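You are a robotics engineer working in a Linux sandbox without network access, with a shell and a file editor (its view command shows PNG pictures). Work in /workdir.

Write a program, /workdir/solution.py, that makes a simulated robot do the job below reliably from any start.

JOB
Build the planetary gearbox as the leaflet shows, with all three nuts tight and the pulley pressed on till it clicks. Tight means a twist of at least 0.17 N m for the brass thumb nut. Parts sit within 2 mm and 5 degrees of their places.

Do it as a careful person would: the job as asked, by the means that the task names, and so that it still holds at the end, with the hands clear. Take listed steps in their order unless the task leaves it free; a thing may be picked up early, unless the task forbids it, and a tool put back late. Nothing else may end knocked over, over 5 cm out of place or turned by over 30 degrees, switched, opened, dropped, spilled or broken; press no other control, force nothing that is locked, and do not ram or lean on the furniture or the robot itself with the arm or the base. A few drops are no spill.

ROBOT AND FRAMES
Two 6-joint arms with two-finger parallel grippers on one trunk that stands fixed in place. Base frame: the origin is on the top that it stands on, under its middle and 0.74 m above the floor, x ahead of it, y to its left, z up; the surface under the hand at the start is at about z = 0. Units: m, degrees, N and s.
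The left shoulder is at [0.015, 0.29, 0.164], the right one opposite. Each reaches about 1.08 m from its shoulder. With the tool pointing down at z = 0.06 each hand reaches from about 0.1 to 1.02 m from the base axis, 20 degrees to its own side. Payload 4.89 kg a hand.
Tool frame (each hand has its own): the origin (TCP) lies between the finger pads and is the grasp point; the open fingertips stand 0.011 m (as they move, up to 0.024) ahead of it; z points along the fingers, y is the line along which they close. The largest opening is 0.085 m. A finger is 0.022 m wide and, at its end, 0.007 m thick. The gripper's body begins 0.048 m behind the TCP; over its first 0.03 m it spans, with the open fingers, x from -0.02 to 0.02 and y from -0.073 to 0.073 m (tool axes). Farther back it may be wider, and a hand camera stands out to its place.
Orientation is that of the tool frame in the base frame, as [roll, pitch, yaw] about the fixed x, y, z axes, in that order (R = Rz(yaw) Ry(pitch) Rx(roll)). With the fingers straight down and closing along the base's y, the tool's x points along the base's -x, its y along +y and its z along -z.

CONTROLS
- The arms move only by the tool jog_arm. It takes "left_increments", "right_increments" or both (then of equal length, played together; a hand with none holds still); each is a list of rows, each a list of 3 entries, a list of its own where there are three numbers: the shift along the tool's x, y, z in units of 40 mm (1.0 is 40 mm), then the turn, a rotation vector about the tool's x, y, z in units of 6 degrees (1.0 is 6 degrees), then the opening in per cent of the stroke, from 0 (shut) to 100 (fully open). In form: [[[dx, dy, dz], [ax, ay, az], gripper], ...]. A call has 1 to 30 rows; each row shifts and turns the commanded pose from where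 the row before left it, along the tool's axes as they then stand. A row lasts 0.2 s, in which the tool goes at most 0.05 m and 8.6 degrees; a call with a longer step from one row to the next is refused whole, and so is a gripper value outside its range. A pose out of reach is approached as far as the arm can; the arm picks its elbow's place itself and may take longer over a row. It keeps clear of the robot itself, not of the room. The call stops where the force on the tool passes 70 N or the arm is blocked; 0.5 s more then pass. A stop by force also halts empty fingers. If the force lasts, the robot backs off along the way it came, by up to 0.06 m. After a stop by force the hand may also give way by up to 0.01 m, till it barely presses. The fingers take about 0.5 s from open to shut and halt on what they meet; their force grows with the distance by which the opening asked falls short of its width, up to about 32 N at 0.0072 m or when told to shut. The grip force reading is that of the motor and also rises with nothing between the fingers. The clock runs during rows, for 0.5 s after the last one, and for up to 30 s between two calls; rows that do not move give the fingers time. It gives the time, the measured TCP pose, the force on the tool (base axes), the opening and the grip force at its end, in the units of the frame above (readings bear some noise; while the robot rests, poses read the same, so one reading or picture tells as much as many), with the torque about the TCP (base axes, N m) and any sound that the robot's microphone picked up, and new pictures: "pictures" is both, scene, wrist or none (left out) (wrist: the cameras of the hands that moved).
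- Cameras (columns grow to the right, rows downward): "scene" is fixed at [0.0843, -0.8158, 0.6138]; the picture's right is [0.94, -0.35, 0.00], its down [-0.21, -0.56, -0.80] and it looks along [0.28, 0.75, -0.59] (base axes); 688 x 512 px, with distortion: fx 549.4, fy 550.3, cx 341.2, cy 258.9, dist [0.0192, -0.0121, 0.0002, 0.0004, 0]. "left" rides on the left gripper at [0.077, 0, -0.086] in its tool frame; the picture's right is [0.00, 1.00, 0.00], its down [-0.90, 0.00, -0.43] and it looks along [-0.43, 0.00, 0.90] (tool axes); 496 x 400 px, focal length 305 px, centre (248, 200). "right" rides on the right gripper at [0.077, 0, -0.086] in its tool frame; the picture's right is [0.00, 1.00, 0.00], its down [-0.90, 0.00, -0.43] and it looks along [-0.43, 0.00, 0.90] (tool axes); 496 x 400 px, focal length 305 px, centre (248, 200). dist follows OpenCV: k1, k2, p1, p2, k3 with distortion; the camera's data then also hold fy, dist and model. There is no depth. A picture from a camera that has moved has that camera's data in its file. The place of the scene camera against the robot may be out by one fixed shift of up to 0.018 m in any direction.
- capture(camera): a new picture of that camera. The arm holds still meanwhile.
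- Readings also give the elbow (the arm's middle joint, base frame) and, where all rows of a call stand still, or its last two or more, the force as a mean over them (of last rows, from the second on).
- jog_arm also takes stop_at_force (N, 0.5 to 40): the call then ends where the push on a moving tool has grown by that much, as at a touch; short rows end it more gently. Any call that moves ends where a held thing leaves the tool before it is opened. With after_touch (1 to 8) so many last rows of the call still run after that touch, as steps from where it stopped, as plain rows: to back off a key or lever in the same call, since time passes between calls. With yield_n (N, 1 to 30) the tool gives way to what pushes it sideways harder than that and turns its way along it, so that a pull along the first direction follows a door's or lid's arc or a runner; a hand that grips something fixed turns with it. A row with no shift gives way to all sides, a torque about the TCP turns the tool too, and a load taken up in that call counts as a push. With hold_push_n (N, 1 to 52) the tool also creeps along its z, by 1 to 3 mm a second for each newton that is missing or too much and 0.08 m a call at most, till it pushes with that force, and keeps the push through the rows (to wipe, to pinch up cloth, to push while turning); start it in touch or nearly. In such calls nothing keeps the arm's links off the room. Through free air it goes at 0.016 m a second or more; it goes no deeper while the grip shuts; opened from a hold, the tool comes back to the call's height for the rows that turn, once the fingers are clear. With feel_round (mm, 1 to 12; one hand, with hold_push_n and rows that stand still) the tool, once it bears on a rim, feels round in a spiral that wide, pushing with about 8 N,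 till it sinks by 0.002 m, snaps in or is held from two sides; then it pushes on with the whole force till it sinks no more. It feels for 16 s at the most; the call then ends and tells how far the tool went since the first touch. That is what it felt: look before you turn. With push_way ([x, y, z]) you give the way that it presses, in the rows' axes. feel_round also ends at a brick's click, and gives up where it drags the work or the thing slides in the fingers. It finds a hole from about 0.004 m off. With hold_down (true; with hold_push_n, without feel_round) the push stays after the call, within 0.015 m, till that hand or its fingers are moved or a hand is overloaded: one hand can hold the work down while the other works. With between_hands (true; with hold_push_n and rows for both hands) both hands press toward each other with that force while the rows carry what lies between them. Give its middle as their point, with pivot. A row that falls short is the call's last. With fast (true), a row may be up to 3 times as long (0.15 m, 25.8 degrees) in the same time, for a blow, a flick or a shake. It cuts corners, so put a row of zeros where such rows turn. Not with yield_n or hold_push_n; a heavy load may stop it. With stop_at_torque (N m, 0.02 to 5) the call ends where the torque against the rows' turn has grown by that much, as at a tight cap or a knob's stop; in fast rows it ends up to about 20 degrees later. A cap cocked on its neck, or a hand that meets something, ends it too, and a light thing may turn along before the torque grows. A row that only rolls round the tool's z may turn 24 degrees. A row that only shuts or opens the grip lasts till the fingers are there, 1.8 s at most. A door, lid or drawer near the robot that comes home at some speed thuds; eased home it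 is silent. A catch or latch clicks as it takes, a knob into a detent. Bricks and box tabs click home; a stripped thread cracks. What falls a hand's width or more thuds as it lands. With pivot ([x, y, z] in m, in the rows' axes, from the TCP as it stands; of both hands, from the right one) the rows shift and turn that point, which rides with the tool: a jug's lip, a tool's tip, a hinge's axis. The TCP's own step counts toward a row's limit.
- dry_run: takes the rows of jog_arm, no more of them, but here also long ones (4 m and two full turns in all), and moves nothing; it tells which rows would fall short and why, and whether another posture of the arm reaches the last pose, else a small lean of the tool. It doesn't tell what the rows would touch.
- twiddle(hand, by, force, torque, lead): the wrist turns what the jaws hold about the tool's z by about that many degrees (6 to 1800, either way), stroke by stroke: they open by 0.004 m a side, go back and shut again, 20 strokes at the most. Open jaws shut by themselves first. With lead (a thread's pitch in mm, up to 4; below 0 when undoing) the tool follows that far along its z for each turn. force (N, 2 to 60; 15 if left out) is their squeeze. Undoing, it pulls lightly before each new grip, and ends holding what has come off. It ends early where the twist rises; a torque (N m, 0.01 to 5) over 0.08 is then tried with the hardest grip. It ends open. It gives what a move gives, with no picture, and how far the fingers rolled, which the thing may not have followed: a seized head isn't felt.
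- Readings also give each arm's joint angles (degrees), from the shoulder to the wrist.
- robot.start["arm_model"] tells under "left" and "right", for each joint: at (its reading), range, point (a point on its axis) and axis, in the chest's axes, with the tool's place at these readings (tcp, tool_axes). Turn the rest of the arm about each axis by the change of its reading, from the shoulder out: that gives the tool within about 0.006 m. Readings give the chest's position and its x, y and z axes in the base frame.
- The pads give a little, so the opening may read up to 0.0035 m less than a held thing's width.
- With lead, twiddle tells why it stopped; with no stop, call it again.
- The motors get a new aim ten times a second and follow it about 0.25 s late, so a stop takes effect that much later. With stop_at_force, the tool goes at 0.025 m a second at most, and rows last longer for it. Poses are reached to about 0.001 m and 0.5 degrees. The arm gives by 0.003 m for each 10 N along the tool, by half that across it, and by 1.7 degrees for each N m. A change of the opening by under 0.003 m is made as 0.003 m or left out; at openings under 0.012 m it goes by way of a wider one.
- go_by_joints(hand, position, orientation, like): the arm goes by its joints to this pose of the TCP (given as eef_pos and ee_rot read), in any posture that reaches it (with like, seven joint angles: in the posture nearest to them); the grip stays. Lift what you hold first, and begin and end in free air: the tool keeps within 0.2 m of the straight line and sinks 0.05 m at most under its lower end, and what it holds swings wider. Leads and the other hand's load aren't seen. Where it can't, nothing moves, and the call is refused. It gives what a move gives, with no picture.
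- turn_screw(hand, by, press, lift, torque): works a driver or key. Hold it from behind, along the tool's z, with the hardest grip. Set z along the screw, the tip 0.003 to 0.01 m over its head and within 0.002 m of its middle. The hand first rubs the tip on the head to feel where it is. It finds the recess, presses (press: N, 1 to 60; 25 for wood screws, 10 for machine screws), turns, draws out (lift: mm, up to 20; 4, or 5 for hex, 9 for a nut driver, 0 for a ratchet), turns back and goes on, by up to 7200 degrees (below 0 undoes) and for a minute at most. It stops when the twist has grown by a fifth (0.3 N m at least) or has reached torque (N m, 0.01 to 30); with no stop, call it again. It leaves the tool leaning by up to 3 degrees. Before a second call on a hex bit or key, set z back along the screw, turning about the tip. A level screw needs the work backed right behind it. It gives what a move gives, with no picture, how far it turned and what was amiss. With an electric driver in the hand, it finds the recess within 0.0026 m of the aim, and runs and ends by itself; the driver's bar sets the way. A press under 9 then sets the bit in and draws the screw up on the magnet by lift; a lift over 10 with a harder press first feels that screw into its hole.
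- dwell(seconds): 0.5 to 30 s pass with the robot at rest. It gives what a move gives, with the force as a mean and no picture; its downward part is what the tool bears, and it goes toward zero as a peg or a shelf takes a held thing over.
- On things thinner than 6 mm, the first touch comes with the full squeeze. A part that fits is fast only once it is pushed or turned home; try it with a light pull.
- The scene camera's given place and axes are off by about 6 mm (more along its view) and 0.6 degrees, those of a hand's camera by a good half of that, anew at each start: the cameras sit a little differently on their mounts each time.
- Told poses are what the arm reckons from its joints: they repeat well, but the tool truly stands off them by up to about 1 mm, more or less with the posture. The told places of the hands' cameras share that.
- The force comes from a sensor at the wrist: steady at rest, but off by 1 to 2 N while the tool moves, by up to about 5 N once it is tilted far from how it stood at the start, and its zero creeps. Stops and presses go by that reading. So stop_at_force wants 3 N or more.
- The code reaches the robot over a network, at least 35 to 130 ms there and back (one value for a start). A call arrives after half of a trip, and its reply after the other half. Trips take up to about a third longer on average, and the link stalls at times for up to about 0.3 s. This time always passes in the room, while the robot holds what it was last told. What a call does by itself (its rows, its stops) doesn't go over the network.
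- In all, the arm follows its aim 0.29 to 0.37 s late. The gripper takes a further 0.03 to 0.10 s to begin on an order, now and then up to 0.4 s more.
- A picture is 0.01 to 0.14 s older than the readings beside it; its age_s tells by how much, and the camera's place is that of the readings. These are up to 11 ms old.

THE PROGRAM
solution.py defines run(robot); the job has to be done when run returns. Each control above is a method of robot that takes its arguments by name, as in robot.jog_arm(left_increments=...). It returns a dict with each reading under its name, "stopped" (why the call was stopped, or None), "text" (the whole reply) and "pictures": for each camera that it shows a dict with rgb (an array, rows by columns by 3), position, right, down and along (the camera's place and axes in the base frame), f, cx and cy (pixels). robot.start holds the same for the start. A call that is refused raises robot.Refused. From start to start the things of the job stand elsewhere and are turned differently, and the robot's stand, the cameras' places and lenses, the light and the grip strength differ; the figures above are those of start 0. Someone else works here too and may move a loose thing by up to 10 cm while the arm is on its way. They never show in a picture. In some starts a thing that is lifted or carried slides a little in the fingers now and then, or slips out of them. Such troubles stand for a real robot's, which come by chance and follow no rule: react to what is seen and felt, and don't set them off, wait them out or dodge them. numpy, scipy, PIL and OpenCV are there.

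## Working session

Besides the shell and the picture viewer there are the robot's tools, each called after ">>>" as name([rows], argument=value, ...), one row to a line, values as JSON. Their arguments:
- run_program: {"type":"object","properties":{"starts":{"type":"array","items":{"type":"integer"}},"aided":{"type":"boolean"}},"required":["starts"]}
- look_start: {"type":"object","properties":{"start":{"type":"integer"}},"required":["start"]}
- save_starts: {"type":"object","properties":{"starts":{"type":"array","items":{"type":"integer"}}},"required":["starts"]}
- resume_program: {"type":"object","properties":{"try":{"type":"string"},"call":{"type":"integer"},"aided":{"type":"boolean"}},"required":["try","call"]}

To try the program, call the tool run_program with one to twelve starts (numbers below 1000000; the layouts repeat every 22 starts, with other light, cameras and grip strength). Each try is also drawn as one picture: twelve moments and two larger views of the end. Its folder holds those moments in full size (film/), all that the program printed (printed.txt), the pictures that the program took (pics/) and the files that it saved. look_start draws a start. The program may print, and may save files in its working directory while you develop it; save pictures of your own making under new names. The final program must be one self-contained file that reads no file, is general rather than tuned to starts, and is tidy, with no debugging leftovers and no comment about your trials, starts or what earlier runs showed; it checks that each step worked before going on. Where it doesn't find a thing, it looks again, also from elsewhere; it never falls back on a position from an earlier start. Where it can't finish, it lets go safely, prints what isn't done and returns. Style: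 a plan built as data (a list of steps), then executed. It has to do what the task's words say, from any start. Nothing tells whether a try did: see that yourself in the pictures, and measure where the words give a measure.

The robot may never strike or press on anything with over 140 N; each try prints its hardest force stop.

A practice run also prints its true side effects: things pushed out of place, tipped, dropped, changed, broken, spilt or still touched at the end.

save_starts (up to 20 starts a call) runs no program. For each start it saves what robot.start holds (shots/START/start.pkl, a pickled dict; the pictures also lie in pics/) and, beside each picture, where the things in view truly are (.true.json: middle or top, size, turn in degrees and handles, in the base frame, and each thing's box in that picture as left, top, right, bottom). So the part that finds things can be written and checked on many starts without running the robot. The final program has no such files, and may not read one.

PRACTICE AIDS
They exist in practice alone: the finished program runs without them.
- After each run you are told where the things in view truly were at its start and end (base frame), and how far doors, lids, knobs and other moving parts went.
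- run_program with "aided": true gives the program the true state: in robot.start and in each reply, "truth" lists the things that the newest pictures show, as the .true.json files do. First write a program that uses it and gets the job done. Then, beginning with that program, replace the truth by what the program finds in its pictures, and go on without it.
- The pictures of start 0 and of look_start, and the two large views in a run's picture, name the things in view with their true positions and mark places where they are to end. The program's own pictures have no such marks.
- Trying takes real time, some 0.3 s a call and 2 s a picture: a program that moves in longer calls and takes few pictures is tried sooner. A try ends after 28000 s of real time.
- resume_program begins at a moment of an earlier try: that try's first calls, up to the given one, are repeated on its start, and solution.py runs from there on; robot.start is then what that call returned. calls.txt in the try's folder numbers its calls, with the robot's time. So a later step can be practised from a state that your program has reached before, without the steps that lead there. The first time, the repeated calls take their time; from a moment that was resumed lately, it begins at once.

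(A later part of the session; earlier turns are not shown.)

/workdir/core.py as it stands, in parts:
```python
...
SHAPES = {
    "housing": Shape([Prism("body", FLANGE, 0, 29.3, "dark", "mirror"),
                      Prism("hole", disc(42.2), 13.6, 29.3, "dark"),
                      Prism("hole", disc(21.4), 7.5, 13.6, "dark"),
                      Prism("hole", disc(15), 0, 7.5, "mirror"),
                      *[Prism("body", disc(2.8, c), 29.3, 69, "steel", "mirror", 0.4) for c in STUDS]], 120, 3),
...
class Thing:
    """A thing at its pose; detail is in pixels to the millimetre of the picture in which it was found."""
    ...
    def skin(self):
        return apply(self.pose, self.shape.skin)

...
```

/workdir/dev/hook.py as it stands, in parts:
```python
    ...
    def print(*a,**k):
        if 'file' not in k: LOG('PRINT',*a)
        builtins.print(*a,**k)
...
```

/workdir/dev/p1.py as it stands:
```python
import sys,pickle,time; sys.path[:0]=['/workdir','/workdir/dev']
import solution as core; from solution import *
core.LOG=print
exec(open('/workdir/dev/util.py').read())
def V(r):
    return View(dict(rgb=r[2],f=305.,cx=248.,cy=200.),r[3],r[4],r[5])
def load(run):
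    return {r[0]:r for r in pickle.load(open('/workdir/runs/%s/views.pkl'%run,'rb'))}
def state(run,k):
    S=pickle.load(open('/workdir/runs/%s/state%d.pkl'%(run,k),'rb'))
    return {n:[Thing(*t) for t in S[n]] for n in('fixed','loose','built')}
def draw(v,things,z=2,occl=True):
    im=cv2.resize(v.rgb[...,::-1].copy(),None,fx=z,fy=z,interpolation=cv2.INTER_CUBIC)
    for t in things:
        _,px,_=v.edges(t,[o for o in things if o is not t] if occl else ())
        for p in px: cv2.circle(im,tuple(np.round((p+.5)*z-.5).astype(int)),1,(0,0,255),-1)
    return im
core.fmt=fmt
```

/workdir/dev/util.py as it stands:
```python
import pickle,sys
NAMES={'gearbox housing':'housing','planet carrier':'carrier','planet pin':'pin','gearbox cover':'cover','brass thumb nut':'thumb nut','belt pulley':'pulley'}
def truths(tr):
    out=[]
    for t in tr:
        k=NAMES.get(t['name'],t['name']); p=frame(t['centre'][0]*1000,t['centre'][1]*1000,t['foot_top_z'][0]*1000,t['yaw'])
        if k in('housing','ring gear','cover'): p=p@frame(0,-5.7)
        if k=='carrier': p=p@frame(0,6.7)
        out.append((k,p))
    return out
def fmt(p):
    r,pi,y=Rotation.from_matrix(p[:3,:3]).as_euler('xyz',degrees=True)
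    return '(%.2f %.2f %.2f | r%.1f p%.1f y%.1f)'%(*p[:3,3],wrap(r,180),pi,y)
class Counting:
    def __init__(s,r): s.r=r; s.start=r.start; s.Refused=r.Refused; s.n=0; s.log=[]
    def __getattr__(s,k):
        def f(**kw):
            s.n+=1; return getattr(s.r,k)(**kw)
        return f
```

```bash
cd /workdir && python3 -c "
import json,glob
for f in sorted(glob.glob('shots/12/pics/*.true.json')):
    print(f)
    for t in json.load(open(f))['things']: print('  ',t)
" | cut -c1-240; python3 - <<'E'
import pickle,numpy as np
V=pickle.load(open('/workdir/runs/021_start210/views.pkl','rb'))
for v in V:
    for t in v[6] or []:
        if t['name'] in('large bearing','planet carrier'): print(v[0],t['name'],t['centre'],t['foot_top_z'],t['yaw'],t['tilt'])
E
```

```text
shots/12/pics/000_left.true.json
   {'name': 'gearbox housing', 'centre': [0.241, 0.016, 0.034], 'size': [0.111, 0.113, 0.069], 'yaw': -178.0, 'tilt': 0, 'foot_top_z': [0.0, 0.069]}
   {'name': 'planet pin', 'centre': [0.496, 0.278, 0.015], 'size': [0.008, 0.008, 0.03], 'yaw': 164.0, 'tilt': 0, 'foot_top_z': [0.0, 0.03], 'box': [397, 77, 417, 87]}
   {'name': 'planet gear', 'centre': [0.359, 0.062, 0.011], 'size': [0.033, 0.033, 0.022], 'yaw': 24.0, 'tilt': 0, 'foot_top_z': [0.0, 0.022]}
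   {'name': 'planet pin', 'centre': [0.197, 0.123, 0.015], 'size': [0.008, 0.008, 0.03], 'yaw': 110.0, 'tilt': 0, 'foot_top_z': [0.0, 0.03]}
   {'name': 'planet gear', 'centre': [0.194, -0.091, 0.011], 'size': [0.033, 0.033, 0.022], 'yaw': -73.0, 'tilt': 0, 'foot_top_z': [0.0, 0.022]}
   {'name': 'planet pin', 'centre': [0.45, 0.276, 0.015], 'size': [0.008, 0.008, 0.03], 'yaw': 46.0, 'tilt': 0, 'foot_top_z': [0.0, 0.03], 'box': [404, 27, 427, 38]}
   {'name': 'planet gear', 'centre': [0.208, 0.179, 0.011], 'size': [0.033, 0.033, 0.022], 'yaw': -40.0, 'tilt': 0, 'foot_top_z': [0.0, 0.022]}
   {'name': 'ring gear', 'centre': [0.358, -0.17, 0.007], 'size': [0.111, 0.113, 0.014], 'yaw': 26.0, 'tilt': 0, 'foot_top_z': [0.0, 0.014]}
   {'name': 'sun gear', 'centre': [0.121, -0.067, 0.03], 'size': [0.027, 0.027, 0.059], 'yaw': 139.0, 'tilt': 0, 'foot_top_z': [0.0, 0.059]}
   {'name': 'gearbox cover', 'centre': [0.341, -0.353, 0.014], 'size': [0.111, 0.113, 0.028], 'yaw': -87.0, 'tilt': 0, 'foot_top_z': [0.0, 0.028]}
   {'name': 'small bearing', 'centre': [0.214, -0.335, 0.005], 'size': [0.032, 0.032, 0.01], 'yaw': -96.0, 'tilt': 0, 'foot_top_z': [0.0, 0.01]}
   {'name': 'brass thumb nut', 'centre': [0.226, -0.222, 0.007], 'size': [0.022, 0.022, 0.014], 'yaw': -169.0, 'tilt': 0, 'foot_top_z': [0.0, 0.014]}
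   {'name': 'brass thumb nut', 'centre': [0.432, -0.325, 0.007], 'size': [0.022, 0.022, 0.014], 'yaw': -98.0, 'tilt': 0, 'foot_top_z': [0.0, 0.014]}
   {'name': 'brass thumb nut', 'centre': [0.431, 0.023, 0.007], 'size': [0.022, 0.022, 0.014], 'yaw': -33.0, 'tilt': 0, 'foot_top_z': [0.0, 0.014], 'box': [147, 0, 172, 22]}
   {'name': 'belt pulley', 'centre': [0.203, -0.161, 0.008], 'size': [0.034, 0.034, 0.016], 'yaw': -156.0, 'tilt': 0, 'foot_top_z': [0.0, 0.016]}
   {'name': 'gearbox leaflet', 'centre': [0.602, -0.015, 0.133], 'size': [0.42, 0.193, 0.265], 'yaw': -95.0, 'tilt': 0, 'foot_top_z': [0.0, 0.265], 'box': [0, 75, 375, 400]}
shots/12/pics/000_right.true.json
   {'name': 'gearbox housing', 'centre': [0.241, 0.016, 0.034], 'size': [0.111, 0.113, 0.069], 'yaw': -178.0, 'tilt': 0, 'foot_top_z': [0.0, 0.069]}
   {'name': 'planet pin', 'centre': [0.496, 0.278, 0.015], 'size': [0.008, 0.008, 0.03], 'yaw': 164.0, 'tilt': 0, 'foot_top_z': [0.0, 0.03]}
   {'name': 'planet gear', 'centre': [0.359, 0.062, 0.011], 'size': [0.033, 0.033, 0.022], 'yaw': 24.0, 'tilt': 0, 'foot_top_z': [0.0, 0.022]}
   {'name': 'planet pin', 'centre': [0.197, 0.123, 0.015], 'size': [0.008, 0.008, 0.03], 'yaw': 110.0, 'tilt': 0, 'foot_top_z': [0.0, 0.03]}
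   {'name': 'planet gear', 'centre': [0.194, -0.091, 0.011], 'size': [0.033, 0.033, 0.022], 'yaw': -73.0, 'tilt': 0, 'foot_top_z': [0.0, 0.022]}
   {'name': 'planet pin', 'centre': [0.45, 0.276, 0.015], 'size': [0.008, 0.008, 0.03], 'yaw': 46.0, 'tilt': 0, 'foot_top_z': [0.0, 0.03]}
   {'name': 'planet gear', 'centre': [0.208, 0.179, 0.011], 'size': [0.033, 0.033, 0.022], 'yaw': -40.0, 'tilt': 0, 'foot_top_z': [0.0, 0.022]}
   {'name': 'ring gear', 'centre': [0.358, -0.17, 0.007], 'size': [0.111, 0.113, 0.014], 'yaw': 26.0, 'tilt': 0, 'foot_top_z': [0.0, 0.014]}
   {'name': 'sun gear', 'centre': [0.121, -0.067, 0.03], 'size': [0.027, 0.027, 0.059], 'yaw': 139.0, 'tilt': 0, 'foot_top_z': [0.0, 0.059]}
   {'name': 'gearbox cover', 'centre': [0.341, -0.353, 0.014], 'size': [0.111, 0.113, 0.028], 'yaw': -87.0, 'tilt': 0, 'foot_top_z': [0.0, 0.028]}
   {'name': 'small bearing', 'centre': [0.214, -0.335, 0.005], 'size': [0.032, 0.032, 0.01], 'yaw': -96.0, 'tilt': 0, 'foot_top_z': [0.0, 0.01]}
   {'name': 'brass thumb nut', 'centre': [0.226, -0.222, 0.007], 'size': [0.022, 0.022, 0.014], 'yaw': -169.0, 'tilt': 0, 'foot_top_z': [0.0, 0.014]}
   {'name': 'brass thumb nut', 'centre': [0.432, -0.325, 0.007], 'size': [0.022, 0.022, 0.014], 'yaw': -98.0, 'tilt': 0, 'foot_top_z': [0.0, 0.014]}
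   {'name': 'brass thumb nut', 'centre': [0.431, 0.023, 0.007], 'size': [0.022, 0.022, 0.014], 'yaw': -33.0, 'tilt': 0, 'foot_top_z': [0.0, 0.014]}
   {'name': 'belt pulley', 'centre': [0.203, -0.161, 0.008], 'size': [0.034, 0.034, 0.016], 'yaw': -156.0, 'tilt': 0, 'foot_top_z': [0.0, 0.016]}
   {'name': 'gearbox leaflet', 'centre': [0.602, -0.015, 0.133], 'size': [0.42, 0.193, 0.265], 'yaw': -95.0, 'tilt': 0, 'foot_top_z': [0.0, 0.265], 'box': [385, 0, 496, 143]}
shots/12/pics/000_scene.true.json
   {'name': 'gearbox housing', 'centre': [0.241, 0.016, 0.034], 'size': [0.111, 0.113, 0.069], 'yaw': -178.0, 'tilt': 0, 'foot_top_z': [0.0, 0.069], 'box': [295, 338, 348, 395]}
   {'name': 'planet pin', 'centre': [0.496, 0.278, 0.015], 'size': [0.008, 0.008, 0.03], 'yaw': 164.0, 'tilt': 0, 'foot_top_z': [0.0, 0.03], 'box': [149, 341, 157, 349]}
   {'name': 'planet gear', 'centre': [0.359, 0.062, 0.011], 'size': [0.033, 0.033, 0.022], 'yaw': 24.0, 'tilt': 0, 'foot_top_z': [0.0, 0.022], 'box': [268, 326, 284, 342]}
   {'name': 'planet pin', 'centre': [0.197, 0.123, 0.015], 'size': [0.008, 0.008, 0.03], 'yaw': 110.0, 'tilt': 0, 'foot_top_z': [0.0, 0.03], 'box': [294, 409, 299, 416]}
   {'name': 'planet gear', 'centre': [0.194, -0.091, 0.011], 'size': [0.033, 0.033, 0.022], 'yaw': -73.0, 'tilt': 0, 'foot_top_z': [0.0, 0.022], 'box': [372, 341, 388, 357]}
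   {'name': 'planet pin', 'centre': [0.45, 0.276, 0.015], 'size': [0.008, 0.008, 0.03], 'yaw': 46.0, 'tilt': 0, 'foot_top_z': [0.0, 0.03], 'box': [161, 358, 169, 365]}
   {'name': 'planet gear', 'centre': [0.208, 0.179, 0.011], 'size': [0.033, 0.033, 0.022], 'yaw': -40.0, 'tilt': 0, 'foot_top_z': [0.0, 0.022], 'box': [262, 418, 280, 436]}
   {'name': 'ring gear', 'centre': [0.358, -0.17, 0.007], 'size': [0.111, 0.113, 0.014], 'yaw': 26.0, 'tilt': 0, 'foot_top_z': [0.0, 0.014], 'box': [338, 248, 389, 294]}
   {'name': 'sun gear', 'centre': [0.121, -0.067, 0.03], 'size': [0.027, 0.027, 0.059], 'yaw': 139.0, 'tilt': 0, 'foot_top_z': [0.0, 0.059], 'box': [387, 376, 401, 391]}
   {'name': 'gearbox cover', 'centre': [0.341, -0.353, 0.014], 'size': [0.111, 0.113, 0.028], 'yaw': -87.0, 'tilt': 0, 'foot_top_z': [0.0, 0.028], 'box': [404, 214, 453, 259]}
   {'name': 'small bearing', 'centre': [0.214, -0.335, 0.005], 'size': [0.032, 0.032, 0.01], 'yaw': -96.0, 'tilt': 0, 'foot_top_z': [0.0, 0.01], 'box': [449, 269, 465, 284]}
   {'name': 'brass thumb nut', 'centre': [0.226, -0.222, 0.007], 'size': [0.022, 0.022, 0.014], 'yaw': -169.0, 'tilt': 0, 'foot_top_z': [0.0, 0.014], 'box': [411, 296, 422, 307]}
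   {'name': 'brass thumb nut', 'centre': [0.432, -0.325, 0.007], 'size': [0.022, 0.022, 0.014], 'yaw': -98.0, 'tilt': 0, 'foot_top_z': [0.0, 0.014], 'box': [386, 208, 395, 217]}
   {'name': 'brass thumb nut', 'centre': [0.431, 0.023, 0.007], 'size': [0.022, 0.022, 0.014], 'yaw': -33.0, 'tilt': 0, 'foot_top_z': [0.0, 0.014], 'box': [266, 293, 276, 303]}
   {'name': 'belt pulley', 'centre': [0.203, -0.161, 0.008], 'size': [0.034, 0.034, 0.016], 'yaw': -156.0, 'tilt': 0, 'foot_top_z': [0.0, 0.016], 'box': [394, 317, 411, 335]}
   {'name': 'gearbox leaflet', 'centre': [0.602, -0.015, 0.133], 'size': [0.42, 0.193, 0.265], 'yaw': -95.0, 'tilt': 0, 'foot_top_z': [0.0, 0.265], 'box': [131, 103, 340, 315]}
4 planet carrier [0.227, 0.328, 0.021] [0.0, 0.042] 74.0 0
5 large bearing [0.22, 0.33, 0.006] [0.0, 0.012] 10.0 0
5 planet carrier [0.227, 0.328, 0.021] [0.0, 0.042] 74.0 0
6 large bearing [0.22, 0.33, 0.006] [0.0, 0.012] 10.0 0
6 planet carrier [0.227, 0.328, 0.021] [0.0, 0.042] 74.0 0
7 planet carrier [0.227, 0.328, 0.021] [0.0, 0.042] 74.0 0
9 planet carrier [0.227, 0.328, 0.021] [0.0, 0.042] 74.0 0
10 planet carrier [0.227, 0.328, 0.021] [0.0, 0.042] 74.0 0
11 planet carrier [0.227, 0.328, 0.021] [0.0, 0.042] 74.0 0
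12 planet carrier [0.227, 0.328, 0.021] [0.0, 0.042] 74.0 0
13 planet carrier [0.227, 0.328, 0.021] [0.0, 0.042] 74.0 0
14 planet carrier [0.227, 0.328, 0.021] [0.0, 0.042] 74.0 0
15 large bearing [0.22, 0.33, 0.006] [0.0, 0.012] 10.0 0
15 planet carrier [0.227, 0.328, 0.021] [0.0, 0.042] 74.0 0
16 planet carrier [0.227, 0.328, 0.021] [0.0, 0.042] 74.0 0
18 planet carrier [0.227, 0.328, 0.021] [0.0, 0.042] 74.0 0
19 planet carrier [0.227, 0.328, 0.021] [0.0, 0.042] 74.0 0
20 planet carrier [0.227, 0.328, 0.021] [0.0, 0.042] 74.0 0
21 planet carrier [0.227, 0.328, 0.021] [0.0, 0.042] 74.0 0
22 planet carrier [0.227, 0.328, 0.021] [0.0, 0.042] 74.0 0
23 large bearing [0.22, 0.33, 0.006] [0.0, 0.012] 10.0 0
23 planet carrier [0.227, 0.328, 0.021] [0.0, 0.042] 74.0 0
24 planet carrier [0.227, 0.328, 0.021] [0.0, 0.042] 74.0 0
25 large bearing [0.22, 0.33, 0.006] [0.0, 0.012] 10.0 0
25 planet carrier [0.227, 0.328, 0.021] [0.0, 0.042] 74.0 0
26 large bearing [0.22, 0.33, 0.006] [0.0, 0.012] 10.0 0
26 planet carrier [0.227, 0.328, 0.021] [0.0, 0.042] 74.0 0
28 large bearing [0.22, 0.33, 0.006] [0.0, 0.012] 10.0 0
28 planet carrier [0.227, 0.328, 0.021] [0.0, 0.042] 74.0 0
29 large bearing [0.22, 0.33, 0.006] [0.0, 0.012] 10.0 0
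29 planet carrier [0.227, 0.328, 0.021] [0.0, 0.042] 74.0 0
30 large bearing [0.22, 0.33, 0.006] [0.0, 0.012] 10.0 0
30 planet carrier [0.227, 0.328, 0.021] [0.0, 0.042] 74.0 0
31 large bearing [0.22, 0.33, 0.006] [0.0, 0.012] 10.0 0
31 planet carrier [0.227, 0.328, 0.021] [0.0, 0.042] 74.0 0
32 large bearing [0.22, 0.33, 0.006] [0.0, 0.012] 10.0 0
32 planet carrier [0.227, 0.328, 0.021] [0.0, 0.042] 74.0 0
33 large bearing [0.22, 0.33, 0.006] [0.0, 0.012] 10.0 0
33 planet carrier [0.227, 0.328, 0.021] [0.0, 0.042] 74.0 0
34 large bearing [0.22, 0.33, 0.006] [0.0, 0.012] 10.0 0
34 planet carrier [0.227, 0.328, 0.021] [0.0, 0.042] 74.0 0
35 large bearing [0.22, 0.33, 0.006] [0.0, 0.012] 10.0 0
35 planet carrier [0.227, 0.328, 0.021] [0.0, 0.042] 74.0 0
36 large bearing [0.22, 0.33, 0.006] [0.0, 0.012] 10.0 0
36 planet carrier [0.227, 0.328, 0.021] [0.0, 0.042] 74.0 0
38 planet carrier [0.227, 0.328, 0.021] [0.0, 0.042] 74.0 0
39 large bearing [0.22, 0.33, 0.006] [0.0, 0.012] 10.0 0
39 planet carrier [0.227, 0.328, 0.021] [0.0, 0.042] 74.0 0
40 large bearing [0.22, 0.33, 0.006] [0.0, 0.012] 10.0 0
40 planet carrier [0.227, 0.328, 0.021] [0.0, 0.042] 74.0 0
41 planet carrier [0.227, 0.328, 0.021] [0.0, 0.042] 74.0 0
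42 planet carrier [0.227, 0.328, 0.021] [0.0, 0.042] 74.0 0
43 large bearing [0.22, 0.33, 0.006] [0.0, 0.012] 10.0 0
43 planet carrier [0.227, 0.328, 0.021] [0.0, 0.042] 74.0 0
44 planet carrier [0.227, 0.328, 0.021] [0.0, 0.042] 74.0 0
45 large bearing [0.22, 0.33, 0.006] [0.0, 0.012] 10.0 0
45 planet carrier [0.227, 0.328, 0.021] [0.0, 0.042] 74.0 0
46 large bearing [0.22, 0.33, 0.006] [0.0, 0.012] 10.0 0
46 planet carrier [0.227, 0.328, 0.021] [0.0, 0.042] 74.0 0
48 large bearing [0.22, 0.33, 0.006] [0.0, 0.012] 10.0 0
48 planet carrier [0.227, 0.328, 0.021] [0.0, 0.042] 74.0 0
49 large bearing [0.22, 0.33, 0.006] [0.0, 0.012] 10.0 0
49 planet carrier [0.227, 0.328, 0.021] [0.0, 0.042] 74.0 0
50 large bearing [0.22, 0.33, 0.006] [0.0, 0.012] 10.0 0
50 planet carrier [0.227, 0.328, 0.021] [0.0, 0.042] 74.0 0
51 large bearing [0.22, 0.33, 0.006] [0.0, 0.012] 10.0 0
51 planet carrier [0.227, 0.328, 0.021] [0.0, 0.042] 74.0 0
52 large bearing [0.22, 0.33, 0.006] [0.0, 0.012] 10.0 0
52 planet carrier [0.227, 0.328, 0.021] [0.0, 0.042] 74.0 0
```

View /workdir/shots/12/pics/000_scene.png

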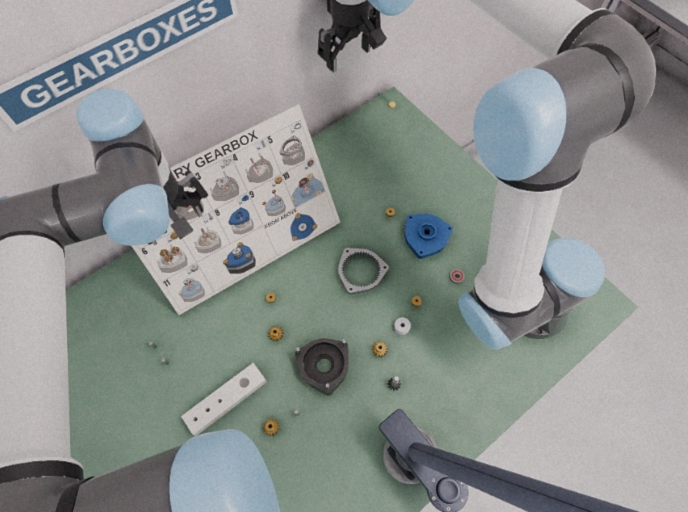

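```bash
cd /workdir && cat dev/lay.py && cat dev/reh.py
```

```text
# merges the true start places of every layout -> layouts.pkl
from p1 import *
import json,glob,os,re
LAY={n:[] for n in range(22)}
def add(n,tr):
    for t in tr or []:
        k=NAMES.get(t['name'],t['name'])
        if not any(q['k']==k and norm(np.array(q['centre'])-t['centre'])<0.012 for q in LAY[n]): LAY[n].append(dict(t,k=k))
for d in glob.glob('/workdir/shots/*'):
    for f in glob.glob(d+'/pics/*.true.json'):
        tr=json.load(open(f)); add(int(os.path.basename(d))%22,tr['things'] if isinstance(tr,dict) else tr)
for f in glob.glob('/workdir/runs/012_start*/survey.pkl'):
    n=int(re.search(r'start(\d+)',f).group(1))%22; D,t0=pickle.load(open(f,'rb'))
    for r in D: add(n,r[5])
    add(n,t0)
for f in glob.glob('/workdir/runs/0[12]*_start*/state0.pkl'):
    n=int(re.search(r'start(\d+)',f).group(1))%22; n0=pickle.load(open(f,'rb'))['n']
    if os.path.exists(f.replace('state0','views')):
        for r in pickle.load(open(f.replace('state0','views'),'rb')):
            if isinstance(r[0],int) and r[0]<=n0: add(n,r[6])
pickle.dump(LAY,open('layouts.pkl','wb'))
want={'housing':1,'large bearing':1,'carrier':1,'pin':3,'ring gear':1,'planet gear':3,'sun gear':1,'cover':1,'thumb nut':3,'small bearing':1,'pulley':1}
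ab={'housing':'H','large bearing':'LB','carrier':'C','pin':'p','ring gear':'R','planet gear':'G','sun gear':'S','cover':'V','thumb nut':'n','small bearing':'sb','pulley':'P'}
for n in LAY:
    print(n,' '.join('%s%d,%d%s'%(ab[k],t['centre'][0]*1000,t['centre'][1]*1000,'!' if t['tilt']>5 else '') for k in want for t in LAY[n] if t['k']==k),'MISS',[k for k in want if sum(t['k']==k for t in LAY[n])!=want[k]],{t['k'] for t in LAY[n]}-set(want))
# offline rehearsal of the planning with perfect sight: python reh.py [layouts] [-d seed] (seed: parts moved / toppled)
import sys; sys.path[:0]=['/workdir','/workdir/dev']
import core, pickle, glob, re, time, os
from core import *
exec(open('/workdir/dev/util.py').read())
LAY=pickle.load(open('/workdir/dev/layouts.pkl','rb'))
EXTRA={0:(592,-62,0,310,170),1:(581,130,2,310,220),2:(602,-84,0,310,170),3:(614,-10,1,310,170),4:(614,5,0,310,220),5:(606,97,2,310,270),6:(536,118,-1,260,270),7:(610,-11,-1,310,170),8:(608,-26,3.5,310,170),9:(606,-55,0,310,170),10:(609,75,-3,310,270),11:(571,-38,0,260,220),12:(602,-15,-5,310,220),13:(602,-40,0,310,170),14:(613,123,-1,310,270),15:(618,76,1,310,220),16:(604,56,-5,310,220),17:(608,61,-4,310,270),18:(610,0,0,310,220),19:(570,0,0,260,270),20:(562,64,-2,260,220),21:(538,108,0,260,320)}
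PUL={2:(460,-149),8:(462,-240),13:(168,-193),15:(265,39),16:(441,-80),17:(422,-24),18:(200,-200)}
MORE={12:[('large bearing',130,220),('carrier',400,170)],19:[('carrier',130,310)],20:[('pin',440,200),('pin',200,100),('planet gear',400,350)]}
class Rob:
    class Refused(Exception): pass
    def dry_run(s,**k): return dict(text='every row is in reach')
def put(arm,T):
    ro,pi,y=Rotation.from_matrix(T[:3,:3]).as_euler('xyz',degrees=True)
    arm.readings[arm.side+'_ee_rot']=[ro,pi,y]; arm.readings[arm.side+'_eef_pos']=T[:3,3]/1000
G=None; NOTE=[]; CHECK=False
def jog(self,*poses,**o):
    if self.opening>0: self.readings[self.side+'_grip_width']=self.opening/1000
    if CHECK and len(poses)>2:
        pts=G.obstacles(); way=[self.tool,*poses]
        worst=min(self.clearance(between(a,b,s),self.gap,pts,G.load)[0] for a,b in zip(way[1:],way[2:]) for s in (.5,1))
        rad=min(self.polar(p)[0] for p in way); own=min(self.own_side(p[:3,3]) for p in way); top=max(p[2,3] for p in way)
        if worst<2 or rad<240 or own<-15 or top>380: NOTE.append('<path %.0f r%.0f o%.0f z%.0f>'%(worst,rad,own,top))
    if poses: put(self,poses[-1])
    if self.opening==0: self.readings[self.side+'_grip_width']=getattr(G,'want',0)/1000
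    return dict(stopped=None)
Arm.jog=jog; Arm.look=lambda s,*p,**o:(s.move(*p),None)[1]
class Reh(Gearbox):
    def inspect(s,hold):
        part=hold.part
        s.look_from(s.station(hold) if hasattr(s,'station') else nudged(hold.tool, part.middle - hold.tool[:3, 3]) @ frame(-25, 0, -85 - part.shape.radius / 2))
        return min(s.loose,key=lambda t:norm(t.middle-part.middle))
    def pick(s,part,hold):
        s.want=hold.width; NOTE.append(s.arm.side[0]+('' if hold.landing is None else '~%d'%round(180-lean_of(hold.tool)))+('' if part.kind==s.now else '(%s)'%part.kind)); super().pick(part,hold)
    def held_in(s,v): return True
    def measure(s,v): return True
    def confirm(s,p): s.built.append(p); return True
    def push_home(s,step,home):
        put(s.arm,home); a=s.arm.clearance(home,s.width+7,np.vstack([t.skin for t in s.fixed+s.loose]))[0]
        if a<3: NOTE.append('<seat %.0f>'%a)
        return True
    run_down=push_home
    def press(s,step): return True
    def survey_views(s,st): return []
    def take_in_all(s,*a): pass
core.relocate=lambda t,*a:t
core.print=lambda *a:NOTE.append('[%s]'%a[0][:50]) if not NOTE or a[0][:50] not in NOTE[-1] else None
def world(n):
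    global G
    r=Rob(); r.start=pickle.load(open('/workdir/shots/%d/start.pkl'%n,'rb')); G=g=Reh(r)
    lx,ly,lw,rx,ry=EXTRA[n]; foot=frame(lx,ly,0,lw)@frame(-96.5)
    g.fixed+=[Thing('leaflet',foot@frame(pitch=-63)),Thing('leaflet foot',foot)]
    g.wall = spread((700, 250), (Y, Z), 30) + [g.fixed[-1].skin[:, 0].max() + 10, 0, 250]
    for t,(k,p) in zip(LAY[n],truths(LAY[n])):
        if k in NECKS or k=='housing':
            if t['tilt']>5: p=nudged(SHAPES[k].resting(-57,t['yaw']),[*p[:2,3],0])
            g.loose.append(Thing(k,p,.7))
    if n in PUL: g.loose.append(Thing('pulley',frame(*PUL[n]),.7))
    g.loose+=[Thing(k,frame(x,y),.7) for k,x,y in MORE.get(n,[])]+[Thing('shaft rest',frame(rx,ry,0,90),.8)]
    for a in g.arms: put(a,tool_down(450,a.sign*600,300,180+a.sign*40))
    return g
def disturb(g,kind,rng,topple):
    t=g.candidate(kind)
    if kind=='housing': return
    pts=g.obstacles(t); tree=cKDTree(pts[pts[:,2]<70,:2])
    for _ in range(200):
        sh=t.shape; roll=rng.choice(sh.falls) if topple and sh.falls else 0
        c=t.middle[:2]+rng.uniform(20,100)*unit(rng.uniform(0,360)); u=t.at(nudged(sh.resting(roll,rng.uniform(0,360)),[*c,0]))
        if tree.query(u.skin[:,:2])[0].min()>4 and not any(o.covers(u.middle) for o in g.loose+g.built+g.fixed[2:] if o is not t) and c[0]>0 and min(norm(c-a.base) for a in g.arms)>130:
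            t.pose=u.pose; NOTE.append('{%d,%d r%d}'%(*c,roll)); return
def play(n,seed=None,topple=False):
    g=world(n); out=[]; rng=np.random.default_rng([n,seed or 0])
    for k,step in enumerate(PLAN[:-1]):
        NOTE.clear(); g.now=step.kind
        if seed is not None: disturb(g,step.kind,rng,topple)
        try: g.carry_out(step); ok=True
        except Missing as e:
            ok=False
            if g.load: g.loose.append(g.load.at(g.arm.tool@g.load.pose)); NOTE.append('HELD')
            t=g.loose[-1] if g.load else g.candidate(step.kind); NOTE.append('FAIL@%d,%d'%tuple(t.middle[:2])); g.load=None
            pickle.dump((n,k,[[(x.kind,x.pose,x.score) for x in L] for L in (g.fixed,g.loose,g.built)]),open('/workdir/v/fail_%d_%s_%d.pkl'%(n,seed,k),'wb'))
            g.loose.remove(t); g.built.append(Thing(step.kind,g.seat_of(step)))
        s=''.join(NOTE)
        if seed is None and len(s)>1 or not ok or '<' in s: out.append('%d:%s'%(k,s))
    return ' '.join(out)
if __name__=='__main__':
    a=sys.argv[1:]; seed=None; top='-t' in a; CHECK='-c' in a; a=[x for x in a if x not in('-t','-c')]
    if '-d' in a: i=a.index('-d'); seed=int(a[i+1]); del a[i:i+2]
    for n in map(int,a) if a else range(22):
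        t=time.time(); s=play(n,seed,top); print(n,s,'(%.0fs)'%(time.time()-t),flush=True)
```

```bash
cd /workdir/dev && sed -i "s#runs/0\[12\]\*_start\*/state0#runs/0[1-9]*_start*/state0#" lay.py && timeout 500 python3 lay.py | cut -c1-260 && python3 - <<'E'
from p1 import *
LAY=pickle.load(open('layouts.pkl','rb'))
for n in LAY:
    T=[Thing(k,p) for (k,p),t in zip(truths(LAY[n]),LAY[n]) if k in SHAPES and k!='leaflet']
    g=[]
    for a,b in itertools.combinations(T,2):
        g.append((round(cKDTree(a.skin[:,:2]).query(b.skin[:,:2])[0].min()),a.kind,b.kind))
    print(n,sorted(g)[:3],[(t['k'],t['foot_top_z'],t['tilt']) for t in LAY[n] if t['foot_top_z'][0]>0.001 or t['tilt']>2])
E
```

```text
0 H398,-22 LB121,98 C177,305 p210,-41 p431,266 p200,23 R357,-177 G477,209 G404,320 G227,168 S200,-88 V318,-314 n215,-387 n274,-456 n254,-152 sb480,-313 P92,-134 MISS [] {'gearbox leaflet', 'shaft rest'}
1 H308,28 LB186,104 C191,299 p126,129 p408,-33 p366,-64 R314,-146 G211,-115 G426,138 G364,365 S126,41 V249,-302 n397,41 n433,-232 n442,-68 sb494,-333 P123,-75 MISS [] set()
2 H301,-30 LB202,43 C130,128 p386,-69 p404,-34 p240,268 R346,-173 G459,12 G395,133 G399,255 S101,-92 V298,-360 n169,-10 n172,-297 n149,-121 sb224,-136 P459,-148 MISS [] {'gearbox leaflet', 'shaft rest'}
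3 H319,-41 LB174,192 C253,101! p472,129 p473,-51 p379,292 R364,-215 G496,275 G372,357 G211,340 S379,60 V290,-429 n383,187 n58,-263 n435,-125 sb112,-123 P180,-35 MISS [] set()
4 H323,51 LB131,72 C459,32 p137,303 p259,336 p448,132 R355,-161 G225,9 G379,-52 G438,194 S228,-368 V399,-342 n125,-208 n319,-53 n138,-137 sb149,-15 P228,-98 MISS [] set()
5 H328,-1 LB189,-59 C211,352 p420,-36 p385,236 p438,309 R126,123 G379,339 G381,191 G143,232 S55,-184 V315,-323 n343,-152 n436,74 n343,100 sb399,-136 P571,-183 MISS [] set()
6 H320,-18 LB66,227 C171,238 p270,406 p195,9 p403,149 R100,-107 G196,348 G221,57 G369,308 S228,132 V348,-373 n332,110 n350,222 n316,-131 sb110,-292 P176,166 MISS [] {'gearbox leaflet', 'shaft rest'}
7 H325,-11 LB111,-3 C168,177 p262,324 p259,156 p233,180 R355,-189 G450,41 G475,257 G118,75 S138,-80 V331,-333 n431,-397 n465,-175 n154,-347 sb565,-327 P208,-39 MISS [] {'gearbox leaflet', 'shaft rest'}
8 H113,229 LB232,16 C207,103 p482,235 p337,289 p113,121 R112,-106 G373,90 G373,196 G372,-67 S465,-90 V443,-403 n295,-17 n313,-182 n312,-132 sb237,-186 MISS ['pulley'] set()
9 H301,-33 LB209,78 C399,184 p261,156 p323,46 p438,270 R325,-164 G303,305 G185,-48 G419,21 S245,-297 V416,-414 n211,-120 n241,-196 n298,-428 sb120,-306 P453,-143 MISS [] set()
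10 H334,40 LB434,266 C231,368 p332,130 p201,243 p378,282 R162,115 G276,-58 G450,363 G155,298 S500,-308 V230,-202 n441,110 n429,-162 n486,-251 sb363,-96 P188,-6 MISS [] {'gearbox leaflet', 'shaft rest'}
11 H271,15 LB125,-81 C19,199 p26,122 p156,42 p71,-10 R303,-147 G130,94 G381,217 G422,145 S61,-100 V302,-400 n142,-1 n189,-106 n407,-219 sb386,18 P132,-195 MISS [] {'gearbox leaflet', 'shaft rest'}
12 H241,16 LB220,330 C227,328 p496,278 p197,123 p450,276 R358,-170 G359,62 G194,-91 G208,179 S121,-67 V341,-353 n226,-222 n432,-325 n431,23 sb214,-335 P203,-161 MISS [] {'gearbox leaflet'}
13 H181,-45 LB120,287 C226,73 p125,61 p447,274 p450,182 R394,-183 G464,31 G374,126 G358,46 S149,-307 V331,-330 n261,-454 n295,-32 n449,-372 sb424,-59 MISS ['pulley'] set()
14 H298,66 LB414,23 C449,140 p357,163 p377,235 p219,223 R337,-113 G450,234 G410,309 G267,404 S156,105 V193,-151 n278,-297 n474,-12 n222,-258 sb171,42 P155,-23 MISS [] {'gearbox leaflet'}
15 H178,-80 LB435,256 C353,368 p472,192 p275,90 p126,221 R311,-139 G69,82 G347,-21 G392,102 S482,13 V511,-220 n239,180 n361,36 n419,-94 sb83,-77 P263,39 MISS [] {'gearbox leaflet', 'shaft rest'}
16 H398,41 LB159,187 C279,22 p220,91 p400,352 p217,237 R285,-119 G415,231 G171,279 G245,287 S245,157 V315,-352 n116,48 n57,-78 n576,-199 sb375,-234 MISS ['pulley'] set()
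17 H259,51 LB130,-45 C47,86 p175,78 p507,397 p376,-38 R387,-129 G162,132 G421,339 G416,235 S208,-123 V475,-289 n436,123 n366,56 n211,-49 sb178,-237 MISS ['pulley'] set()
18 H311,-12 LB198,129 C412,112 p91,137 p386,172 p214,37 R317,-146 G109,11 G464,-51 G431,226 S261,-318 V349,-438 n459,-153 n420,-302 n413,22 sb158,-67 P201,-203 MISS [] {'shaft rest'}
19 H245,52 LB156,209 C240,434 p243,-29 p436,362 p90,28 R277,-139 G96,113 G399,263 G351,96 S171,-37 V279,-283 n176,-146 n487,-284 n368,-389 sb11,-140 P381,-18 MISS [] {'gearbox leaflet', 'shaft rest'}
20 H269,14 LB339,135 C141,228 p319,352 p358,298 p145,101 R305,-139 G55,132 G391,245 G170,342 S154,-93 V286,-294 n370,76 n22,-74 n431,119 sb407,-44 P154,-8 MISS [] {'dial gauge', 'gearbox leaflet'}
21 H279,147 LB124,202 C383,401 p374,98 p192,154 p389,279 R129,45 G539,379 G344,255 G170,374 S304,9 V111,-236 n400,-11 n393,-107 n56,-109 sb281,-150 P396,-194 MISS [] {'gearbox leaflet', 'shaft rest'}
0 [(30, 'ring gear', 'cover'), (31, 'pin', 'sun gear'), (39, 'ring gear', 'thumb nut')] []
1 [(24, 'housing', 'thumb nut'), (34, 'pin', 'thumb nut'), (35, 'planet gear', 'ring gear')] []
2 [(31, 'large bearing', 'thumb nut'), (31, 'pin', 'pin'), (32, 'sun gear', 'thumb nut')] []
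3 [(45, 'housing', 'sun gear'), (45, 'planet gear', 'pin'), (56, 'ring gear', 'thumb nut')] [('carrier', [-0.031, 0.063], 57)]
4 [(33, 'planet gear', 'thumb nut'), (34, 'housing', 'planet gear'), (38, 'ring gear', 'thumb nut')] []
5 [(25, 'pin', 'planet gear'), (31, 'small bearing', 'thumb nut'), (33, 'housing', 'thumb nut')] []
6 [(26, 'carrier', 'pulley'), (26, 'planet gear', 'shaft rest'), (32, 'sun gear', 'pulley')] []
7 [(25, 'shaft rest', 'pin'), (26, 'carrier', 'pin'), (27, 'pin', 'pin')] []
8 [(28, 'thumb nut', 'thumb nut'), (39, 'large bearing', 'thumb nut'), (40, 'large bearing', 'carrier')] []
9 [(23, 'housing', 'ring gear'), (23, 'ring gear', 'thumb nut'), (29, 'housing', 'pin')] []
10 [(28, 'carrier', 'shaft rest'), (30, 'housing', 'pin'), (33, 'large bearing', 'pin')] []
11 [(30, 'thumb nut', 'pin'), (33, 'large bearing', 'sun gear'), (37, 'large bearing', 'thumb nut')] []
12 [(0, 'carrier', 'large bearing'), (31, 'cover', 'thumb nut'), (37, 'pin', 'planet gear')] []
13 [(49, 'planet gear', 'planet gear'), (49, 'ring gear', 'cover'), (54, 'housing', 'carrier')] []
14 [(34, 'ring gear', 'cover'), (34, 'small bearing', 'pulley'), (36, 'sun gear', 'small bearing')] []
15 [(27, 'housing', 'small bearing'), (31, 'pin', 'pulley'), (32, 'planet gear', 'thumb nut')] []
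16 [(37, 'pin', 'planet gear'), (41, 'housing', 'carrier'), (42, 'planet gear', 'pin')] []
17 [(28, 'housing', 'pin'), (31, 'pin', 'ring gear'), (35, 'pin', 'planet gear')] []
18 [(22, 'carrier', 'pin'), (28, 'housing', 'ring gear'), (42, 'housing', 'shaft rest')] []
19 [(25, 'housing', 'pin'), (27, 'ring gear', 'cover'), (32, 'housing', 'shaft rest')] []
20 [(35, 'large bearing', 'thumb nut'), (42, 'housing', 'ring gear'), (42, 'planet gear', 'pin')] [('dial gauge', [0.006, 0.123], 0)]
21 [(27, 'housing', 'pin'), (29, 'housing', 'shaft rest'), (31, 'planet gear', 'pin')] []
```

```bash
cd /workdir && for f in runs/0[12]*/log.txt; do grep -B3 "SLIP" $f | grep -E "grip|SLIP" | cut -c1-150 | sed "s#^#$(dirname $f | cut -c6-) #"; done; cat dev/sum.sh; cat dev/ed.py
```

```text
015_start2 [25 97s 139r] grip 41.8 err (-0.63 0.04 -0.19 | r-0.1 p-0.1 y0.3) None
015_start2 [26 99s 143r] SLIP large bearing (308.32 50.19 85.20 | r0.1 p0.4 y49.9) gearbox [14. 80. 57.] ['stopped in row 11 (left hand): the held thing left the
016_start6 [61 174s 211r] grip 10.1 err (-0.22 -0.45 -0.30 | r0.3 p0.1 y0.2) None
016_start6 [62 176s 214r] SLIP carrier (200.59 34.21 63.60 | r0.2 p-0.1 y38.0) gearbox [-120.   47.   50.] ['stopped in row 6 (left hand): the held thing left th
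016_start6 [105 265s 314r] grip 7.9 err (0.11 -0.82 -0.92 | r0.0 p0.0 y-0.0) None
016_start6 [106 267s 317r] SLIP pin (348.10 61.19 65.40 | r0.3 p-0.2 y11.1) gearbox [28. 74. 46.] ['stopped in row 9 (left hand): the held thing left the tool; t
017_start15 [82 220s 252r] grip 8.0 27.5 err (-0.14 0.13 0.28 | r0.2 p-0.3 y-0.3) None
017_start15 [83 223s 257r] SLIP pin (351.90 20.29 31.90 | r0.4 p0.2 y-28.9) gearbox [174.  94.  12.] ['stopped in row 13 (left hand): the held thing left the tool
017_start8 [25 106s 119r] grip 10.8 38.5 err (-1.15 0.20 -0.87 | r0.0 p-0.3 y1.0) None
017_start8 [27 108s 123r] SLIP housing (144.74 222.71 64.60 | r-0.1 p-0.4 y92.2) gearbox [] ['stopped in row 5 (left hand): the held thing left the tool; the com
017_start8 [34 125s 141r] grip 10.8 38.6 err (-1.50 0.21 0.18 | r-0.2 p-0.3 y0.5) None
017_start8 [36 127s 144r] SLIP housing (140.65 214.67 64.33 | r-0.1 p-0.3 y94.2) gearbox [] ['stopped in row 4 (left hand): the held thing left the tool; the com
017_start8 [43 145s 162r] grip 10.8 38.7 err (-1.71 0.40 0.30 | r0.2 p-0.2 y0.5) None
017_start8 [45 147s 164r] SLIP housing (129.37 213.71 63.60 | r-0.1 p-0.4 y97.4) gearbox [] ['stopped in row 4 (left hand): the held thing left the tool; the com
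017_start8 [52 165s 182r] grip 10.8 39.0 err (-0.64 0.06 0.14 | r0.1 p-0.2 y0.6) None
017_start8 [54 168s 186r] SLIP housing (117.28 212.70 63.74 | r0.3 p-0.6 y99.1) gearbox [] ['stopped in row 5 (left hand): the held thing left the tool; the comm
017_start8 [61 186s 204r] grip 10.8 38.5 err (-1.68 -0.32 0.54 | r-0.0 p-0.1 y0.7) None
017_start8 [63 187s 207r] SLIP housing (110.79 205.35 63.72 | r0.2 p-0.1 y104.0) gearbox [] ['stopped in row 4 (left hand): the held thing left the tool; the com
017_start8 [70 205s 226r] grip 10.0 38.8 err (0.49 -0.06 0.30 | r0.0 p0.2 y-0.1) None
017_start8 [72 208s 230r] SLIP housing (121.12 141.31 48.26 | r-0.2 p-0.1 y106.6) gearbox [] ['stopped in row 8 (left hand): the held thing left the tool; the co
017_start8 [91 290s 314r] grip 10.4 38.5 err (-0.27 0.04 -0.30 | r0.2 p-0.1 y0.4) None
017_start8 [93 292s 317r] SLIP housing (132.65 126.08 63.64 | r0.1 p-0.2 y-0.5) gearbox [] ['stopped in row 5 (left hand): the held thing left the tool; the comm
017_start8 [100 309s 334r] grip 10.4 38.5 err (0.13 -0.35 -0.30 | r0.0 p0.0 y-0.1) None
017_start8 [102 310s 336r] SLIP housing (147.27 127.67 63.82 | r-0.1 p-0.2 y111.0) gearbox [] ['stopped in row 5 (left hand): the held thing left the tool; the c
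017_start8 [109 328s 353r] grip 10.0 39.0 err (0.53 0.07 -0.70 | r-0.3 p0.2 y-0.1) None
017_start8 [111 330s 355r] SLIP housing (163.82 116.39 72.28 | r0.0 p-0.1 y101.1) gearbox [] ['stopped in row 6 (left hand): the held thing left the tool; the co
017_start8 [118 347s 373r] grip 10.0 38.8 err (0.43 -0.15 -0.60 | r0.0 p0.1 y-0.2) None
017_start8 [120 349s 376r] SLIP housing (160.20 103.98 69.52 | r0.0 p0.1 y105.3) gearbox [] ['stopped in row 5 (left hand): the held thing left the tool; the com
017_start8 [127 368s 392r] grip 10.0 39.1 err (-0.21 -0.52 1.10 | r0.2 p0.2 y0.2) None
017_start8 [129 370s 394r] SLIP housing (154.86 93.60 72.24 | r0.1 p-0.2 y105.1) gearbox [] ['stopped in row 5 (left hand): the held thing left the tool; the com
017_start8 [136 389s 411r] grip 10.0 38.6 err (-0.52 -0.47 0.50 | r0.1 p-0.2 y0.3) None
017_start8 [138 390s 414r] SLIP housing (146.86 100.36 72.42 | r0.0 p-0.1 y106.6) gearbox [] ['stopped in row 5 (left hand): the held thing left the tool; the co
021_start199 [210 499s 510r] grip 21.2 36.4 err (-0.52 -0.22 -0.38 | r0.1 p-0.2 y0.0) None
021_start199 [211 501s 512r] SLIP thumb nut (403.63 -25.06 48.90 | r-0.2 p0.3 y15.8) gearbox [101. -52.  21.] ['stopped in row 6 (right hand): the held thing left 
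021_start199 [270 613s 637r] grip 33.6 36.7 err (0.05 -0.21 -0.20 | r0.3 p0.2 y-0.2) None
021_start199 [271 617s 641r] SLIP pulley (234.74 68.89 96.80 | r0.2 p0.3 y-10.6) gearbox [-68.  41.  70.] ['stopped in row 14 (right hand): the held thing left the
021_start217 [174 404s 434r] grip 17.6 32.8 err (-0.39 0.38 -0.61 | r-0.3 p0.1 y-0.0) None
021_start217 [175 406s 436r] SLIP planet gear (380.85 206.36 15.40 | r0.2 p-0.1 y-4.6) gearbox [142. 155.  -8.] ['stopped in row 5 (left hand): the held thing left
021_start217 [237 532s 558r] grip 21.2 32.8 err (0.19 0.35 0.12 | r0.1 p-0.1 y-0.1) None
021_start217 [238 534s 561r] SLIP thumb nut (242.13 -42.02 49.00 | r-0.0 p0.4 y12.8) gearbox [  4. -95.  21.] ['stopped in row 9 (right hand): the held thing left 
021_start217 [297 656s 689r] grip 33.5 32.6 err (0.56 0.59 0.20 | r-0.2 p-0.4 y0.2) None
021_start217 [298 658s 691r] SLIP pulley (316.96 16.19 97.70 | r-0.4 p0.2 y18.1) gearbox [ 79. -36.  71.] ['stopped in row 8 (right hand): the held thing left the 
for r in "$@"; do echo "== $r"; grep -E "=====|rubbed|felt|placed|lowered|PRINT|set down|twiddled|pressed" runs/$r/log.txt | sed -E 's/^\[([0-9]+) ([0-9]+)s [0-9]+r\] //' | awk '/=====/{printf " |%s",$2} /^lowered/{printf " L%.1f",$4} /^rubbed/{printf " R"} /^felt/{printf " FEEL"} /^set down/{printf " relay"} /^twiddled/{printf " T%.1f",$4} /^pressed/{printf " F%s",$2} /^placed/{printf " P%s",$9} /PRINT/{printf " [%s]",substr($0,7,60)}'; echo; done
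def sub(f,a,b):
    f='/workdir/src/'+{1:'p1_shapes',2:'p2_vision',3:'p3_arm',4:'p4_grips',5:'p5_table',6:'p6_build'}[f]+'.py'
    s=open(f).read(); assert s.count(a)==1,(f,s.count(a),a); open(f,'w').write(s.replace(a,b))
def cut(f,a,b,new):
    f='/workdir/src/'+{1:'p1_shapes',2:'p2_vision',3:'p3_arm',4:'p4_grips',5:'p5_table',6:'p6_build'}[f]+'.py'
    s=open(f).read(); assert s.count(a)==1,(f,s.count(a),a); i=s.index(a); j=s.index(b,i+1) if b else len(s); open(f,'w').write(s[:i]+new+s[j:])
```

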